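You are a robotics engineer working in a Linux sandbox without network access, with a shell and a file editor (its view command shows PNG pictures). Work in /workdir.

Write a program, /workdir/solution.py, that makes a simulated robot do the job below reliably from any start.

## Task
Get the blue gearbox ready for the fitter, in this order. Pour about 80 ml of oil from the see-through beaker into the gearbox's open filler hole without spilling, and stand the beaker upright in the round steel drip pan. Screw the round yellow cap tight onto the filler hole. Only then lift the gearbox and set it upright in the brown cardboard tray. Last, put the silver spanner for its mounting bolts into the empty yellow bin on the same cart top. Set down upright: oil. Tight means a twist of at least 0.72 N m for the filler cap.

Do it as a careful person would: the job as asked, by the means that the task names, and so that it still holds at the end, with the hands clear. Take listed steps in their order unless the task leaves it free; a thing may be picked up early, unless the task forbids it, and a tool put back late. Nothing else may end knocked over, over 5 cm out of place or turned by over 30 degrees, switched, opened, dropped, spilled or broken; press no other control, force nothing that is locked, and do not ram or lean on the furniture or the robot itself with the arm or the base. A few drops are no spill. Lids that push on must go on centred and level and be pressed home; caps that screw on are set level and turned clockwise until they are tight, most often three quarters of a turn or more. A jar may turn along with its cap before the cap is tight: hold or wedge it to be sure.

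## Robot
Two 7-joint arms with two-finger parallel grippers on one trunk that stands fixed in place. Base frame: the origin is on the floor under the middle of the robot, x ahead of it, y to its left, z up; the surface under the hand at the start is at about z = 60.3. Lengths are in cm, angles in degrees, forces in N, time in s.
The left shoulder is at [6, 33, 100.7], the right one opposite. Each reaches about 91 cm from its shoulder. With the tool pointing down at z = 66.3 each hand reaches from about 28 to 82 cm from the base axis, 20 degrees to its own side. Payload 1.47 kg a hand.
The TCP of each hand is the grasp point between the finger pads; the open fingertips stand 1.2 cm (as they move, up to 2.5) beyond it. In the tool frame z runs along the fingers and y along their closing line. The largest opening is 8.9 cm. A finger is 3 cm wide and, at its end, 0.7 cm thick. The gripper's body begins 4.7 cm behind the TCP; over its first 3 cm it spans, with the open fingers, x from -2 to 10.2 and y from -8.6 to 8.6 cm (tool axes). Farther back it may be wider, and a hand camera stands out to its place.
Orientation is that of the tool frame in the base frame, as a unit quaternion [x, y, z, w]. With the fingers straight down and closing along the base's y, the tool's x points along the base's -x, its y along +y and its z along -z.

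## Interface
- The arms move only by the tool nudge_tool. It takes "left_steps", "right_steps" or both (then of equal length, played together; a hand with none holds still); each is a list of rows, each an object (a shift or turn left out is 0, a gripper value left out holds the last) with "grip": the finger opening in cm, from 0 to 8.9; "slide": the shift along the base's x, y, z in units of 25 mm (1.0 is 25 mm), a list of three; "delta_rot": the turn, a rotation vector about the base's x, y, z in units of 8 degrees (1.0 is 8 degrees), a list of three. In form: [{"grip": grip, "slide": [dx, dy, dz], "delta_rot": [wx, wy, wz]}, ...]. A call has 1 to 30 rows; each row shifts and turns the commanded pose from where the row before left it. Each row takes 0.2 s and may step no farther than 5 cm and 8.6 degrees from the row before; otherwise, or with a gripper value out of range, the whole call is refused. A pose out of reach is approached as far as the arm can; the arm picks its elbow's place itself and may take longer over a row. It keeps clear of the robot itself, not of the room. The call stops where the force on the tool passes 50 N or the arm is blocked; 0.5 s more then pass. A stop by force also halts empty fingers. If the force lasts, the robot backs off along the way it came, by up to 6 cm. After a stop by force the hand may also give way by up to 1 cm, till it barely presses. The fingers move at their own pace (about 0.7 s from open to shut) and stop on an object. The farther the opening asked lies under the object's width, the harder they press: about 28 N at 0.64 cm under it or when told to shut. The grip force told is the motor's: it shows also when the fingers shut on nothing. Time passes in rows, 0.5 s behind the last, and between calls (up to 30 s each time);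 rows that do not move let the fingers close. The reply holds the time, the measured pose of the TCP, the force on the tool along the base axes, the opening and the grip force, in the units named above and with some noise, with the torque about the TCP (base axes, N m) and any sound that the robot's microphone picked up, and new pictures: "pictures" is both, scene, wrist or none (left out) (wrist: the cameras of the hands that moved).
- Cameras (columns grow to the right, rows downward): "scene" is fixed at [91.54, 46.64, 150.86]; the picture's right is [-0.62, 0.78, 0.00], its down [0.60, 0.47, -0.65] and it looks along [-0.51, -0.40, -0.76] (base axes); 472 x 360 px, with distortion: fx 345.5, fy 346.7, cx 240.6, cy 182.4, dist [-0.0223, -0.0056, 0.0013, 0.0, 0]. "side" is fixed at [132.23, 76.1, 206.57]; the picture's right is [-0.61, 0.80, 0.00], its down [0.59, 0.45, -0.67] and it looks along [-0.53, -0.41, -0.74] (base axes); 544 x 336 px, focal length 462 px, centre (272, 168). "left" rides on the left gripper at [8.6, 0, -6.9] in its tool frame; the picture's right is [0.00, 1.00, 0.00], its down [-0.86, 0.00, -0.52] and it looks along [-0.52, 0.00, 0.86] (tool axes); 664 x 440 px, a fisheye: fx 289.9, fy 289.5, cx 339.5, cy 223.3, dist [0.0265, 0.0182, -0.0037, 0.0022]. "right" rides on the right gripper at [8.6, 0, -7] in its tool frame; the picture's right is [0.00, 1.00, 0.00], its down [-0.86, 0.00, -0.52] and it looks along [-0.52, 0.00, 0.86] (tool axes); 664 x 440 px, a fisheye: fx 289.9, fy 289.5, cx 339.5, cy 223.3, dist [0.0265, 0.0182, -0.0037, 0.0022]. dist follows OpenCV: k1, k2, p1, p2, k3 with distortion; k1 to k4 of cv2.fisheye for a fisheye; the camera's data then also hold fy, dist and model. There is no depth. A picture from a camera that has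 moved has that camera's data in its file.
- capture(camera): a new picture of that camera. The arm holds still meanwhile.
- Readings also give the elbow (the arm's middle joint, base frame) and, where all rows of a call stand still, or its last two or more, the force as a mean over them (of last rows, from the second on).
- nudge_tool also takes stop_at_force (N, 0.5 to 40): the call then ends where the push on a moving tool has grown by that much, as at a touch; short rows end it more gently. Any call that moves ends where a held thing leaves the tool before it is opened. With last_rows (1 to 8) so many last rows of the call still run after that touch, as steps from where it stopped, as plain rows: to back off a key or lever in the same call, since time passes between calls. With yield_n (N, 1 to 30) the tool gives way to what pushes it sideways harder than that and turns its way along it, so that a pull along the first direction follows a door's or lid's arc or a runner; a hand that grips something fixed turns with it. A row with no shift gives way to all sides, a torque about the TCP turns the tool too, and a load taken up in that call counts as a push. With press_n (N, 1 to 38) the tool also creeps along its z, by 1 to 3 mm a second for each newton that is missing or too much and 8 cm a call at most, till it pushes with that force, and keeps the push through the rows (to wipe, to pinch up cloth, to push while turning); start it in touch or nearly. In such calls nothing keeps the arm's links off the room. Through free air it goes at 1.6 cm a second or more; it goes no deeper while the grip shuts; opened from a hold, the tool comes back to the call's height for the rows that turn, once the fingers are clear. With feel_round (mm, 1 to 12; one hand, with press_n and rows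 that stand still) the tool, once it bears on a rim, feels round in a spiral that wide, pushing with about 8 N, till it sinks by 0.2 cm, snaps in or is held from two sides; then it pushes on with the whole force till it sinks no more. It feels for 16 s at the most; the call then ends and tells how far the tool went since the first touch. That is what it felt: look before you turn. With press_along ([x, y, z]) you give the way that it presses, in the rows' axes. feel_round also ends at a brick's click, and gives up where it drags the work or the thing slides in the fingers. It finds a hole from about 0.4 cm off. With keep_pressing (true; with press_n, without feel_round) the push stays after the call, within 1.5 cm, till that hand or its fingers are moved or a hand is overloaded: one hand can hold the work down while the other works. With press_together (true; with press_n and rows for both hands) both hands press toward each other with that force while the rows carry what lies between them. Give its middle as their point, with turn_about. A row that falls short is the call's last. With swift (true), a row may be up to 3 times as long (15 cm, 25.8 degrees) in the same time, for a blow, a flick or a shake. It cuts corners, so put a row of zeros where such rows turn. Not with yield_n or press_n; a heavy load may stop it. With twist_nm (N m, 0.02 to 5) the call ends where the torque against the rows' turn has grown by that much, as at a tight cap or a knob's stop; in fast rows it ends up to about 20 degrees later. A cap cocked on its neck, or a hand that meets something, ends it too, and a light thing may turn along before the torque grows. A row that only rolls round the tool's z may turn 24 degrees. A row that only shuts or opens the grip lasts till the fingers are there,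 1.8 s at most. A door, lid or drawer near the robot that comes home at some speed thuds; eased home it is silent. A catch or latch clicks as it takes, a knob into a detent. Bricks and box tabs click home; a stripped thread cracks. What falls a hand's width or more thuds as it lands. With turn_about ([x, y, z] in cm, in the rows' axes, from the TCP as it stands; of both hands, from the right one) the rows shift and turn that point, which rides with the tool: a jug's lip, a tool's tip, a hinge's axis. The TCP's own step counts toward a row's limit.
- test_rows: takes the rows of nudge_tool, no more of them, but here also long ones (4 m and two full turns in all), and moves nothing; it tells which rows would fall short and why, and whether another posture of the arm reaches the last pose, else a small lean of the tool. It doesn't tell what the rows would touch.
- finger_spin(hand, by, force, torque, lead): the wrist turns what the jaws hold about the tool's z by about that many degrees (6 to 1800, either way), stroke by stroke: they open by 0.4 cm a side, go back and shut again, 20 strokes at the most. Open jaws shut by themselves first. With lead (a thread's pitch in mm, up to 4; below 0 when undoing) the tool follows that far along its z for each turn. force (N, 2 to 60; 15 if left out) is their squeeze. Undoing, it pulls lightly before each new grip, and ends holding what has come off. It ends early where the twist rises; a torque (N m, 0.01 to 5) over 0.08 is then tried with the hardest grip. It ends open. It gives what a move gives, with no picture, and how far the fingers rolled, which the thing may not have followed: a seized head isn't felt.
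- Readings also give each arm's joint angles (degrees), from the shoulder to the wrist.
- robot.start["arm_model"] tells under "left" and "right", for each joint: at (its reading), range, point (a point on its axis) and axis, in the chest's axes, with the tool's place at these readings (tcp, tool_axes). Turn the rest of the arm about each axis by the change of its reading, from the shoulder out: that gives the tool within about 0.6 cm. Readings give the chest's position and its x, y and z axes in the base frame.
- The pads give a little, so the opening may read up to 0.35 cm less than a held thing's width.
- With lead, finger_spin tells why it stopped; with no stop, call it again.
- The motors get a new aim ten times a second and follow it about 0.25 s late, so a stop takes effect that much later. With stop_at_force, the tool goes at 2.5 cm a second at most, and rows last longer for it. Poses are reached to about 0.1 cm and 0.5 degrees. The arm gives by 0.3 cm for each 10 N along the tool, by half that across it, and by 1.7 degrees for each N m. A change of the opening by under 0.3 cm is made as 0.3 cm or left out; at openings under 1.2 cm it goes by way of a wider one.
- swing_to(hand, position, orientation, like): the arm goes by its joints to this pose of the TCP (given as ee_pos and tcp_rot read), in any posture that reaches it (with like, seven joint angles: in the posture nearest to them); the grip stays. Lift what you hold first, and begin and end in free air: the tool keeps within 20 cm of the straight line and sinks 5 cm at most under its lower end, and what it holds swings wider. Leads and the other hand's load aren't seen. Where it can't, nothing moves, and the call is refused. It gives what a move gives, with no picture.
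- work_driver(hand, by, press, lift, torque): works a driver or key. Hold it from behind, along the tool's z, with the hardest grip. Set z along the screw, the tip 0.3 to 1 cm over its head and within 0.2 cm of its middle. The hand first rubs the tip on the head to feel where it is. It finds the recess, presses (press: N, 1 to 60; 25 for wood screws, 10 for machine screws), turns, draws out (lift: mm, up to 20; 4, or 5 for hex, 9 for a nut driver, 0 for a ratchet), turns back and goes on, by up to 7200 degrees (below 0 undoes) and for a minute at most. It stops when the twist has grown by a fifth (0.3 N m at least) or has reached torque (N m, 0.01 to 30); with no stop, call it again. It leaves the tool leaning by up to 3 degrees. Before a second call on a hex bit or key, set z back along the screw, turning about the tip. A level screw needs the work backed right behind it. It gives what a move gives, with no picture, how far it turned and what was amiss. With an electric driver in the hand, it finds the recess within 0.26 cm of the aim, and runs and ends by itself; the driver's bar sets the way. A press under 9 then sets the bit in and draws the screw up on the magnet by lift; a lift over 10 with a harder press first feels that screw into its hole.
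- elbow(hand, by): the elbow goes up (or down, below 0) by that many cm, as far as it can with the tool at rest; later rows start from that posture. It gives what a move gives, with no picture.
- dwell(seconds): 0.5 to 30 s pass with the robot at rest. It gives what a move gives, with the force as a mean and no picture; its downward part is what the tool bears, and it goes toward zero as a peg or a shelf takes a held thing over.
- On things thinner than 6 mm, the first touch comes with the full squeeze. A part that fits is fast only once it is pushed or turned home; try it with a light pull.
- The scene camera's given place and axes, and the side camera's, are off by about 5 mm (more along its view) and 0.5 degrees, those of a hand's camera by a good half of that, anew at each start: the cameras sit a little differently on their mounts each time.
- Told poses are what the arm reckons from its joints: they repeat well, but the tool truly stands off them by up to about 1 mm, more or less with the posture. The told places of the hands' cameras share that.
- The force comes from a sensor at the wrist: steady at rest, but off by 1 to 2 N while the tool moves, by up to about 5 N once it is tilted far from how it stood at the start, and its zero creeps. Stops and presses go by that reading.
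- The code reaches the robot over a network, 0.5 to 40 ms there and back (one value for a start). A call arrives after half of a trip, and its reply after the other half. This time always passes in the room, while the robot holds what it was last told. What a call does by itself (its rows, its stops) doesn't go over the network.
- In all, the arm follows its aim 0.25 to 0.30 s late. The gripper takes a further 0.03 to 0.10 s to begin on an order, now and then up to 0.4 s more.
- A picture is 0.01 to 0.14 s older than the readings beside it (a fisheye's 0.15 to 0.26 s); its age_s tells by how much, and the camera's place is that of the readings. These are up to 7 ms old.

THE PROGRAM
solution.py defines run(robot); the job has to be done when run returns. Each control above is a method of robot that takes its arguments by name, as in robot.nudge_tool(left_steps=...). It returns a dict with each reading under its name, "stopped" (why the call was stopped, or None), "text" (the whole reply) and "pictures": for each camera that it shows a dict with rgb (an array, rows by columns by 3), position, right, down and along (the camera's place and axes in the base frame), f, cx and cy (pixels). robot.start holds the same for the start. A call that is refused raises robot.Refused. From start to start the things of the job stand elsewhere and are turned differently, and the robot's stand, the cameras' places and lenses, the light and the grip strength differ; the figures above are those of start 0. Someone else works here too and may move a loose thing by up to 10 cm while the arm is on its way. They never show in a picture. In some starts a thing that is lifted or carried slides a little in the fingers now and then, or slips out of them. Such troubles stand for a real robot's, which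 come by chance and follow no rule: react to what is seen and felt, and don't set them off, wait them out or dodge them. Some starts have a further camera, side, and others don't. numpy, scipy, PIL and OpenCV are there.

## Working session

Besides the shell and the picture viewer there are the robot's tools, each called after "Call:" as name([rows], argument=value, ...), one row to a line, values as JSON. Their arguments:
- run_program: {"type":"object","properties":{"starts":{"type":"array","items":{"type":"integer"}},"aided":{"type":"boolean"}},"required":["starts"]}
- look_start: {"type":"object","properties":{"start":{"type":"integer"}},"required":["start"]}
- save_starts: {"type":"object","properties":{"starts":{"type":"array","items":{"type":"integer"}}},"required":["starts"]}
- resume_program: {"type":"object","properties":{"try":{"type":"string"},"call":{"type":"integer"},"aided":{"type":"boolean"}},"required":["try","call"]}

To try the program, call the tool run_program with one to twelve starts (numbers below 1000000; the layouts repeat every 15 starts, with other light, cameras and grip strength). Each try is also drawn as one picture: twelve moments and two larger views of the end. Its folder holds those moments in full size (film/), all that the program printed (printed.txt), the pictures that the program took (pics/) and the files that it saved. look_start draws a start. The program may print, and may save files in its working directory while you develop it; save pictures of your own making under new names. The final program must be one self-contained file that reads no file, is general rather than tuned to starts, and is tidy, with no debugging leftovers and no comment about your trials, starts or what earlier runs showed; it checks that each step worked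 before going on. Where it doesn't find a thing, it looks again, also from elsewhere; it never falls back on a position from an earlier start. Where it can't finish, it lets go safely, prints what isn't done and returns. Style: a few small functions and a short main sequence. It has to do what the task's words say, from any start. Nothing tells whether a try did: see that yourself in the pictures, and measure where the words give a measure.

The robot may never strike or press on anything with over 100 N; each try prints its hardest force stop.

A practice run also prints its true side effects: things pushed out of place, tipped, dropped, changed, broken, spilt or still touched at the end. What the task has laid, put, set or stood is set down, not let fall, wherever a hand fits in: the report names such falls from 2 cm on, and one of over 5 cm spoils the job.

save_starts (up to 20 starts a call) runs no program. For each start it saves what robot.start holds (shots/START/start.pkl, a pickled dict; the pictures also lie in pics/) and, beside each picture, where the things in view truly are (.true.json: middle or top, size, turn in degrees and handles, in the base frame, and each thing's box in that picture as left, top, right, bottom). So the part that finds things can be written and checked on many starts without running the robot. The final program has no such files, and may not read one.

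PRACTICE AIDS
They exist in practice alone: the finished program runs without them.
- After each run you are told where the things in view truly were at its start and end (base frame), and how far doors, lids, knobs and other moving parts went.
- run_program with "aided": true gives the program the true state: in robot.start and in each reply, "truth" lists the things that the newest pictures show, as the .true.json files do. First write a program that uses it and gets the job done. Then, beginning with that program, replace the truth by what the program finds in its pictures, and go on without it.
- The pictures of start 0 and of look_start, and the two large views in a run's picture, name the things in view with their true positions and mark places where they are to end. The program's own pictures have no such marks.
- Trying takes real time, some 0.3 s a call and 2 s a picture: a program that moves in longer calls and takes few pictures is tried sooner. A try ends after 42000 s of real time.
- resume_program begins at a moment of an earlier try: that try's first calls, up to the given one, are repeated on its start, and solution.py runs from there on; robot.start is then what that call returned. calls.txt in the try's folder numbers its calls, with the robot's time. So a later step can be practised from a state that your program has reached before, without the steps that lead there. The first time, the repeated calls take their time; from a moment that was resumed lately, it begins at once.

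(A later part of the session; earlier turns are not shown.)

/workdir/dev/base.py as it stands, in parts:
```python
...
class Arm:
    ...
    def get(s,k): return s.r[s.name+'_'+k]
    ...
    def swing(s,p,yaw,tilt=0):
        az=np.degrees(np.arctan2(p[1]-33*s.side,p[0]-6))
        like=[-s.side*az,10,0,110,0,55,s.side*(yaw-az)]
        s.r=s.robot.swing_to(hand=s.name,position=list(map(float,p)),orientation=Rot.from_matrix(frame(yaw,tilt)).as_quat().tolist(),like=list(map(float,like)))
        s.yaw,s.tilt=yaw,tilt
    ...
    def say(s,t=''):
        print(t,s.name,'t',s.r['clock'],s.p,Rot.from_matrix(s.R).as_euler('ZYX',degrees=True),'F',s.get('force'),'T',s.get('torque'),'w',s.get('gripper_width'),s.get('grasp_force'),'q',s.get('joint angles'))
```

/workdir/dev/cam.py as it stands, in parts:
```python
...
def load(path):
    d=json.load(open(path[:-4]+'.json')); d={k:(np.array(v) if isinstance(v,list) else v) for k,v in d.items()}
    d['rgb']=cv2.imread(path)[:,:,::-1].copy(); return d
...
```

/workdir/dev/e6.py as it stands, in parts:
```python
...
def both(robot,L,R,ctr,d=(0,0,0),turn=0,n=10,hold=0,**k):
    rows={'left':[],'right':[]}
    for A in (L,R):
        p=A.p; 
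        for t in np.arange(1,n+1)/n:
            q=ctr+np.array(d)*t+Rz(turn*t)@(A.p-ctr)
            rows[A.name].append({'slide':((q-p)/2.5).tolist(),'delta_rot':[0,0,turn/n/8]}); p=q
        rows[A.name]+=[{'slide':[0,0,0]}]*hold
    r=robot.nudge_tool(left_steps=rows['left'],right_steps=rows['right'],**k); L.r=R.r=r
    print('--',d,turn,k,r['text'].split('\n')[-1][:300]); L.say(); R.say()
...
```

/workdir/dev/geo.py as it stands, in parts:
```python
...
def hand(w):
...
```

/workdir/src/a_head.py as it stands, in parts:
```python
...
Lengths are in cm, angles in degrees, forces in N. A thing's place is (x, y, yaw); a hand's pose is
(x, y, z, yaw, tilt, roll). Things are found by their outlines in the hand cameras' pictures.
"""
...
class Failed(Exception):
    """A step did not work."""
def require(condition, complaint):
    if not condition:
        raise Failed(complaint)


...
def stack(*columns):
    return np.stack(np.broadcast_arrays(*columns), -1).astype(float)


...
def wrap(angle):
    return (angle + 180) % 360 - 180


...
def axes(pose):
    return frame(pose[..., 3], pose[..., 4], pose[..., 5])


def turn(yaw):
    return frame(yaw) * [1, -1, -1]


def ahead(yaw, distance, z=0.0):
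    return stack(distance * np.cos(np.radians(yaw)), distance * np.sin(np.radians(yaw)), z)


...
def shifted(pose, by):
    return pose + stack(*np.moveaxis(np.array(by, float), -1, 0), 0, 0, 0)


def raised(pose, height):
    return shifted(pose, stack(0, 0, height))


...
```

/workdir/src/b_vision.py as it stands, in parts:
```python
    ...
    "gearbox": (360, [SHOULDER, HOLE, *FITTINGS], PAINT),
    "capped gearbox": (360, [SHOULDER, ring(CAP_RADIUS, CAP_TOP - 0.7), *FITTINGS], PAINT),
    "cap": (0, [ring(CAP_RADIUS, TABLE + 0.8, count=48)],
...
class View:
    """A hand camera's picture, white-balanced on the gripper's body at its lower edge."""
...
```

```bash
cd /workdir; cat > src/c_room.py <<'E'


# ---------------------------------------------------------------- room to move

# upright solids: (x, y, half length, half width, rounding, height)
HOUSING = [(0, 0, 0, 0, BODY_RADIUS, 8.4), (0, 0, 0, 0, 4.4, 9.4), (0, 0, 0, 0, CAP_RADIUS, 12.3)]
FEET_AND_BOSS = [(0, 0, 8.4, 5, 0, 1.7), (7, 0, 1.3, 2.8, 0, 8.3)]
SHAFTS = [(10, 0, 2.6, 0.65, 0, 6.2), (0, 8, 1, 3, 0, 6.7)]
SOLIDS = {"gearbox": HOUSING + FEET_AND_BOSS + SHAFTS, "capped gearbox": HOUSING + FEET_AND_BOSS + SHAFTS,
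          "cap": [(0, 0, 0, 0, CAP_RADIUS, 1.6)], "beaker": [(0, 0, 0, 0, RIM_RADIUS, BEAKER_HEIGHT)],
          "pan": [(0, 0, 0, 0, 6.2, 6)], "tray": [(0, 0, 13, 10, 0, 5)], "bin": [(0, 0, 13.6, 10, 0, 13)],
          "spanner": [(0, 0, 10.4, 1.5, 0, 0.8)]}
ROBOT_BEAM = [(0, 0, 16, 50, 0, 14)]
WALL = 0.7


def fingertip(width):
    """How far the fingers reach beyond the grasp point at this opening."""
    return 2.46 - 0.105 * (width / 2 - 0.95) ** 2


def hand_shape(width):
    """Tool-frame points on the outside of a hand with this opening."""
    finger = [(0, fingertip(width)), (0.7, fingertip(width)), (1.5, 0.3), (0, -1), (1.5, -1.5), (2.5, -3),
              (3.5, -5), (4.3, -6.5), (4.3, -8)]
    half = [(x, width / 2 + y, z) for x in (-1.5, 1.5) for y, z in finger]
    half += [(x, y, z) for x in (-2, 2.5) for y in (2, 5.4) for z in (-4.7, -8, -12, -16)]
    half += [(x, 1.4, z) for x in (6, 10.5) for z in (-6.3, -9.5)] + [(-5.8, 2.5, z) for z in (-8, -12)]
    half += [(x, y, z) for x, y in ((5, 0), (0, 5), (-5, 0)) for z in (-20, -26)]
    return np.concatenate([half, np.array(half) * [1, -1, 1]])


def clearance(points, solids, place=np.zeros(3), within=False):
    """The least distance of each set of points from a thing's solids or, `within` it, from its wall."""
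    x, y, z = np.moveaxis((points - at(place, TABLE)) @ turn(place[2]), -1, 0)

    def beyond(a, b):
        return np.hypot(np.maximum(a, 0), np.maximum(b, 0)) + np.minimum(np.maximum(a, b), 0)

    gaps = []
    for centre_x, centre_y, half_x, half_y, rounding, height in solids:
        level = beyond(abs(x - centre_x) - half_x, abs(y - centre_y) - half_y) - rounding
        gaps.append(beyond(-level - WALL if within else level, z - height).min(-1))
    return np.min(gaps, 0)


def tight(margin):
    """The cost of a margin: it grows beyond any use as the margin vanishes."""
    return 1 / np.maximum(margin, 1e-3)


def cheapest(cost, what):
    require(cost.min() < 20, f"there is no room to {what}")
    return np.unravel_index(cost.argmin(), cost.shape)
E
cat > src/d_robot.py <<'E'


# ---------------------------------------------------------------- the robot

def effort(paths):
    """The rows that it takes, at full pace, to get to each point along paths that are played together."""
    steps = np.diff(paths, axis=1)
    rows = np.maximum(np.linalg.norm(steps[..., :3], axis=-1) / 3, np.linalg.norm(steps[..., 3:], axis=-1) / 5)
    return np.r_[0, np.cumsum(rows.max(0) + 1e-6)]


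def rows_along(poses):
    turns = Rotation.from_matrix(axes(poses[1:]) @ np.swapaxes(axes(poses[:-1]), -1, -2)).as_rotvec(degrees=True)
    return [{"slide": (slide / 2.5).tolist(), "delta_rot": (spin / 8).tolist()}
            for slide, spin in zip(np.diff(poses[:, :3], axis=0), turns)]


class Arm:
    """One arm with its gripper and camera."""

    def __init__(self, cell, name, side):
        self.cell, self.name, self.side = cell, name, side
        self.shoulder = np.array(cell.reply["chest position"]) + [6, 33 * side, 0]
        self.mount = np.zeros(6)
        self.taken_from = None       # where the hand took up what it holds

    def read(self, key):
        return np.array(self.cell.reply[f"{self.name}_{key}"], float)

    def bearing(self, pose):
        return np.degrees(np.arctan2(pose[..., 1] - self.shoulder[1], pose[..., 0] - self.shoulder[0]))

    def unwound(self, pose):
        """The same pose, with its yaw within the wrist's range."""
        return aim(pose[:3], self.bearing(pose) + wrap(pose[3] - self.bearing(pose)), *pose[4:])

    @property
    def pose(self):
        upright = Rotation.from_quat(self.read("tcp_rot")).as_matrix() * [1, -1, -1]
        yaw, roll, dip = Rotation.from_matrix(upright).as_euler("ZXY", degrees=True)
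        return self.unwound(np.r_[self.read("ee_pos"), yaw, -dip, roll])

    def spare_reach(self, poses):
        x, y, z = np.moveaxis(((self.shoulder - poses[..., :3])[..., None, :] @ axes(poses))[..., 0, :], -1, 0)
        return 64.9 - np.hypot(z + 24.7, np.hypot(x, y) - 7.6)

    def strain(self, poses):
        """The cost of poses for which the arm is nearly stretched, folded or wound up."""
        spare, twist = self.spare_reach(poses), abs(wrap(poses[..., 3] - self.bearing(poses)))
        return 2 * tight(spare - 0.5) + 2 * tight(45 - spare) + 15 * tight(160 - twist)

    def path_to(self, pose):
        """The straight way to a pose, drawn in toward the shoulder where it would be out of reach."""
        path = np.linspace(self.pose, self.unwound(pose), 40)
        spare = self.spare_reach(path)
        return shifted(path, ahead(self.bearing(path), np.minimum(spare - min(3, spare[0], spare[-1]), 0)))

    def go(self, pose, pace=1.0):
        self.cell.go({self: pose}, pace)

    def rise(self, pace=1.0):
        if self.pose[2] < CRUISE - 0.5:
            self.go(raised(self.pose, CRUISE - self.pose[2]), pace)

    def travel(self, pose, pace=1.0):
        """Go to above a pose, over everything that stands on the cart."""
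        self.rise(pace)
        self.go(raised(pose, max(CRUISE - pose[2], 0)), pace)

    def swing(self, pose):
        """Take up a pose in the arm's plain posture, with an empty hand."""
        self.rise()
        bearing = float(self.bearing(pose))
        self.cell.call("swing_to", hand=self.name, position=pose[:3].tolist(),
                       orientation=Rotation.from_matrix(axes(pose)).as_quat().tolist(),
                       like=[-self.side * bearing, 10, 0, 110, 0, 55, self.side * wrap(float(pose[3]) - bearing)])

    def park(self):
        self.swing(aim(np.array([42, 45 * self.side, 100]), 0))

    def grip(self, width):
        self.cell.call("nudge_tool", **{f"{self.name}_steps": [{"grip": float(width)}]})

    def holds(self, width):
        return abs(self.read("gripper_width") - width) < 0.5 and self.read("grasp_force") > 8

    def touch_down(self, depth):
        """Sink slowly by up to `depth`; tells whether the hand or its load has touched something."""
        return self.cell.play({self: self.path_to(raised(self.pose, -depth))}, 0.05, stop_at_force=3)

    def look(self):
        self.cell.call("dwell", seconds=0.5)
        return View(self.cell.robot.capture(camera=self.name)["pictures"][self.name], self.mount)


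class Cell:
    """The robot and what it knows of the things on the cart."""

    def __init__(self, robot):
        self.robot, self.reply = robot, robot.start
        self.arms = self.left, self.right = Arm(self, "left", 1), Arm(self, "right", -1)
        self.places = dict.fromkeys(name for name in LOOKS if name != "capped gearbox")
        self.oil_at_start = None

    def call(self, tool, **arguments):
        try:
            self.reply = getattr(self.robot, tool)(**arguments)
        except self.robot.Refused as refusal:
            raise Failed(f"{tool} was refused: {refusal}") from None

    def play(self, paths, pace, **options):
        """Move hands along their paths together, easing in and out; tells whether the motion was stopped."""
        rows = effort(np.array(list(paths.values()))) / pace
        calls = int(np.ceil(rows[-1] / 30))
        t = np.linspace(0, 1, int(np.ceil(rows[-1] / calls)) + 1)
        for i in range(calls):
            marks = (i + t * t * (3 - 2 * t)) / calls * rows[-1]
            steps = {f"{arm.name}_steps": rows_along(stack(*(np.interp(marks, rows, column) for column in path.T)))
                     for arm, path in paths.items()}
            self.call("nudge_tool", **steps, **options)
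            if self.reply["stopped"]:
                return True
        return False

    def follow(self, paths, pace=1.0, **options):
        require(not self.play(paths, pace, **options), f"a move was stopped: {self.reply['stopped']}")
        for arm, path in paths.items():
            miss = arm.pose - path[-1]
            require(np.linalg.norm(miss[:3]) < 0.8 and abs(wrap(miss[3:])).max() < 3,
                    f"the {arm.name} arm fell short of its aim")

    def go(self, poses, pace=1.0, **options):
        self.follow({arm: arm.path_to(pose) for arm, pose in poses.items()}, pace, **options)

    def room(self, points, skip=(), within=None):
        """The least distance of each set of points from the things on the cart and from the robot's beam."""
        return np.min([clearance(points, SOLIDS[name], place, name == within) for name, place in self.places.items()
                       if place is not None and name not in skip] + [clearance(points, ROBOT_BEAM)], 0)
E
python3 - <<'E'
import pickle
s=pickle.load(open('/workdir/shots/3/start.pkl','rb'))
print([k for k in s.keys()]); print(s['chest position'], s.get('chest axes'))
for n in range(20):
    s=pickle.load(open(f'/workdir/shots/{n}/start.pkl','rb')); print(n,s['chest position'],s['left_ee_pos'],s['right_ee_pos'],s['left_joint angles'],s['right_joint angles'])
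E
ls runs/007_start0 runs/008_start2; tail -5 runs/007_start0/printed.txt | cut -c1-600
```

```text
['stopped', 'text', 'clock', 'left_ee_pos', 'left_tcp_rot', 'left_force', 'left_torque', 'left_gripper_width', 'left_grasp_force', 'left_joint angles', 'left_elbow', 'right_ee_pos', 'right_tcp_rot', 'right_force', 'right_torque', 'right_gripper_width', 'right_grasp_force', 'right_joint angles', 'right_elbow', 'chest position', 'chest axes', 'pictures', 'arm_model']
[0.02, 0.01, 100.71] [[1.0, -0.0002, 0.0], [0.0002, 1.0, 0.0], [0.0, 0.0, 1.0]]
0 [0.01, 0.01, 100.7] [47.03, 23.57, 99.58] [45.37, -9.06, 97.66] [80.0, -22.2, -59.2, 122.5, -20.2, 70.4, -150.2] [26.8, -1.9, 4.4, 117.5, 0.1, 64.4, -148.9]
1 [-0.01, -0.02, 100.7] [54.94, 32.13, 100.06] [44.05, -14.2, 101.13] [106.6, -45.2, -81.1, 105.2, -44.7, 85.5, -146.5] [83.4, -17.0, -51.2, 120.1, -13.9, 71.3, -142.0]
2 [-0.0, 0.0, 100.7] [41.96, 19.53, 104.94] [42.38, -18.57, 100.55] [38.5, -19.2, -15.3, 122.0, -5.2, 76.7, -154.8] [81.5, -27.9, -50.6, 126.4, -22.2, 73.4, -139.0]
3 [0.02, 0.01, 100.71] [42.81, 31.83, 104.39] [46.02, -4.98, 97.9] [53.6, -30.4, -41.0, 124.7, -19.6, 79.9, -159.7] [27.7, 3.2, 7.5, 111.2, -0.5, 65.6, -144.6]
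4 [0.01, -0.02, 100.69] [40.58, 22.2, 102.81] [43.04, -17.02, 104.05] [37.4, -23.7, -16.8, 128.9, -7.0, 74.0, -156.2] [82.4, -24.4, -49.2, 119.4, -18.8, 77.8, -140.0]
5 [-0.02, -0.02, 100.68] [45.34, 32.59, 99.46] [45.67, -7.56, 97.63] [-61.4, -28.2, 53.0, 127.5, 23.3, 71.9, 160.4] [28.2, 0.0, 4.5, 115.4, 0.0, 64.6, -147.3]
6 [0.01, 0.01, 100.7] [45.43, 27.34, 97.67] [59.18, -22.26, 99.08] [77.9, -31.3, -59.9, 128.4, -28.4, 70.9, -147.9] [-49.5, 45.3, 86.9, 93.4, -45.4, 85.4, -139.4]
7 [-0.01, 0.01, 100.7] [47.92, 24.79, 98.98] [47.75, -15.91, 95.84] [80.3, -21.0, -61.9, 122.2, -19.8, 69.2, -152.6] [19.6, -2.9, 2.6, 121.7, 0.1, 61.2, -157.9]
8 [0.02, 0.0, 100.69] [48.34, 16.71, 97.92] [46.58, -16.55, 98.45] [18.0, -3.5, 2.9, 118.8, 0.2, 64.6, -159.1] [107.1, -31.6, -72.4, 119.6, -31.4, 73.5, -132.6]
9 [0.01, 0.0, 100.7] [46.53, 26.19, 102.4] [43.37, -16.25, 101.03] [84.4, -32.5, -60.5, 119.7, -28.4, 79.2, -146.0] [82.9, -22.2, -51.2, 122.8, -18.0, 72.3, -140.4]
10 [0.0, 0.0, 100.71] [43.89, 14.69, 99.25] [51.08, -26.03, 96.31] [39.7, -10.5, -13.0, 123.7, -2.5, 66.6, -152.1] [94.3, -16.2, -79.9, 119.5, -17.7, 64.5, -157.2]
11 [-0.01, 0.0, 100.7] [56.16, 34.76, 98.91] [44.44, -13.0, 101.96] [106.9, -47.5, -83.4, 103.5, -47.3, 85.6, -148.6] [47.2, -9.1, -18.4, 117.5, -3.0, 71.1, -149.9]
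12 [-0.01, 0.0, 100.69] [43.1, 16.93, 104.72] [57.43, -29.27, 99.02] [39.7, -15.1, -14.3, 118.9, -3.8, 75.7, -153.2] [115.8, -40.6, -90.2, 100.9, -41.2, 81.5, -147.2]
13 [0.0, -0.01, 100.69] [46.4, 32.89, 98.52] [54.15, -8.47, 95.44] [-68.0, -28.5, 58.8, 126.6, 25.5, 70.9, 158.5] [-5.3, 17.0, 36.5, 101.2, -11.0, 65.4, -145.3]
14 [-0.01, -0.01, 100.71] [44.06, 30.27, 103.51] [49.04, -15.67, 96.01] [70.3, -35.2, -51.6, 123.4, -27.1, 81.2, -151.0] [16.5, -0.7, 5.5, 118.9, -0.1, 61.7, -157.9]
15 [-0.01, 0.01, 100.7] [54.22, 33.51, 102.15] [61.47, -23.83, 98.65] [101.6, -38.7, -80.5, 104.7, -38.4, 84.3, -151.8] [-31.4, 24.5, 50.6, 91.1, -19.5, 73.6, -157.8]
16 [-0.01, 0.0, 100.7] [44.0, 30.31, 104.33] [44.17, -13.93, 102.95] [69.4, -34.5, -50.4, 122.3, -26.2, 82.2, -151.8] [83.4, -16.7, -50.4, 117.1, -13.3, 74.1, -142.1]
17 [0.02, -0.01, 100.69] [44.0, 14.4, 103.18] [57.4, -24.81, 97.94] [40.2, -11.1, -12.9, 117.8, -2.6, 73.0, -151.7] [-57.7, 38.8, 86.1, 101.1, -39.5, 78.9, -143.6]
18 [-0.02, -0.01, 100.71] [27.5, 66.83, 105.57] [46.05, -4.5, 96.49] [-38.4, -16.0, -16.7, 118.1, -4.6, 77.2, 126.6] [20.2, 4.5, 15.7, 112.2, -1.4, 63.5, -143.5]
19 [0.02, 0.0, 100.69] [42.26, 18.89, 101.02] [44.75, -11.88, 101.85] [38.4, -17.6, -15.3, 127.1, -4.8, 70.0, -154.5] [37.0, -7.0, -8.0, 116.1, -1.0, 71.0, -150.5]
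runs/007_start0:
calls.txt
film
film.png
pics
printed.txt
solution.py

runs/008_start2:
calls.txt
film
film.png
pics
printed.txt
solution.py
 right t 143.4 [29.71 -5.7  86.05] [  83.35    0.26 -179.77] F [0.5, -0.2, -21.1] T [0.04, 0.01, 0.0] w 6.32 27.0 q [36.3, -11.1, 12.8, 147.6, 3.5, 43.6, -37.0]
 right t 148.7 [ 55.11 -10.1   86.04] [  23.07   -0.02 -179.89] F [0.2, 0.1, -21.5] T [-0.08, 0.02, 0.0] w 6.36 27.8 q [23.9, 20.3, 1.2, 108.8, -0.5, 50.9, 2.2]
 right t 153.9 [29.71 -5.69 86.01] [  82.71   -0.23 -179.74] F [-0.2, -0.3, -21.3] T [-0.02, -0.05, 0.0] w 6.36 28.3 q [34.7, -11.5, 14.4, 148.1, 4.5, 43.0, -37.1]
   NOTE stopped in row 12 (right hand): the force on the tool changed by as much as was asked; the commanded pose now lies on the row's line, as far along as the tool got
down right t 159.8 [29.75 -5.71 73.1 ] [  83.03    0.02 -179.68] F [0.1, 0.0, -21.3] T [0.0, -0.13, 0.0] w 6.36 27.5 q [34.2, 12.4, 13.0, 150.9, -8.5, 17.4, -27.9]
```

```bash
cd /workdir; ls -la src; wc -l src/*
```

```text
total 36
drwxr-xr-x 2 agent agent  4096 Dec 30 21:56 .
drwxr-xr-x 9 agent agent  4096 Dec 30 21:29 ..
-rw-r--r-- 1 agent agent  2986 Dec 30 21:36 a_head.py
-rw-r--r-- 1 agent agent 10840 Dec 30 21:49 b_vision.py
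-rw-r--r-- 1 agent agent  2550 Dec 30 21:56 c_room.py
-rw-r--r-- 1 agent agent  6449 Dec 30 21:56 d_robot.py
   97 src/a_head.py
  195 src/b_vision.py
   54 src/c_room.py
  138 src/d_robot.py
  484 total
```

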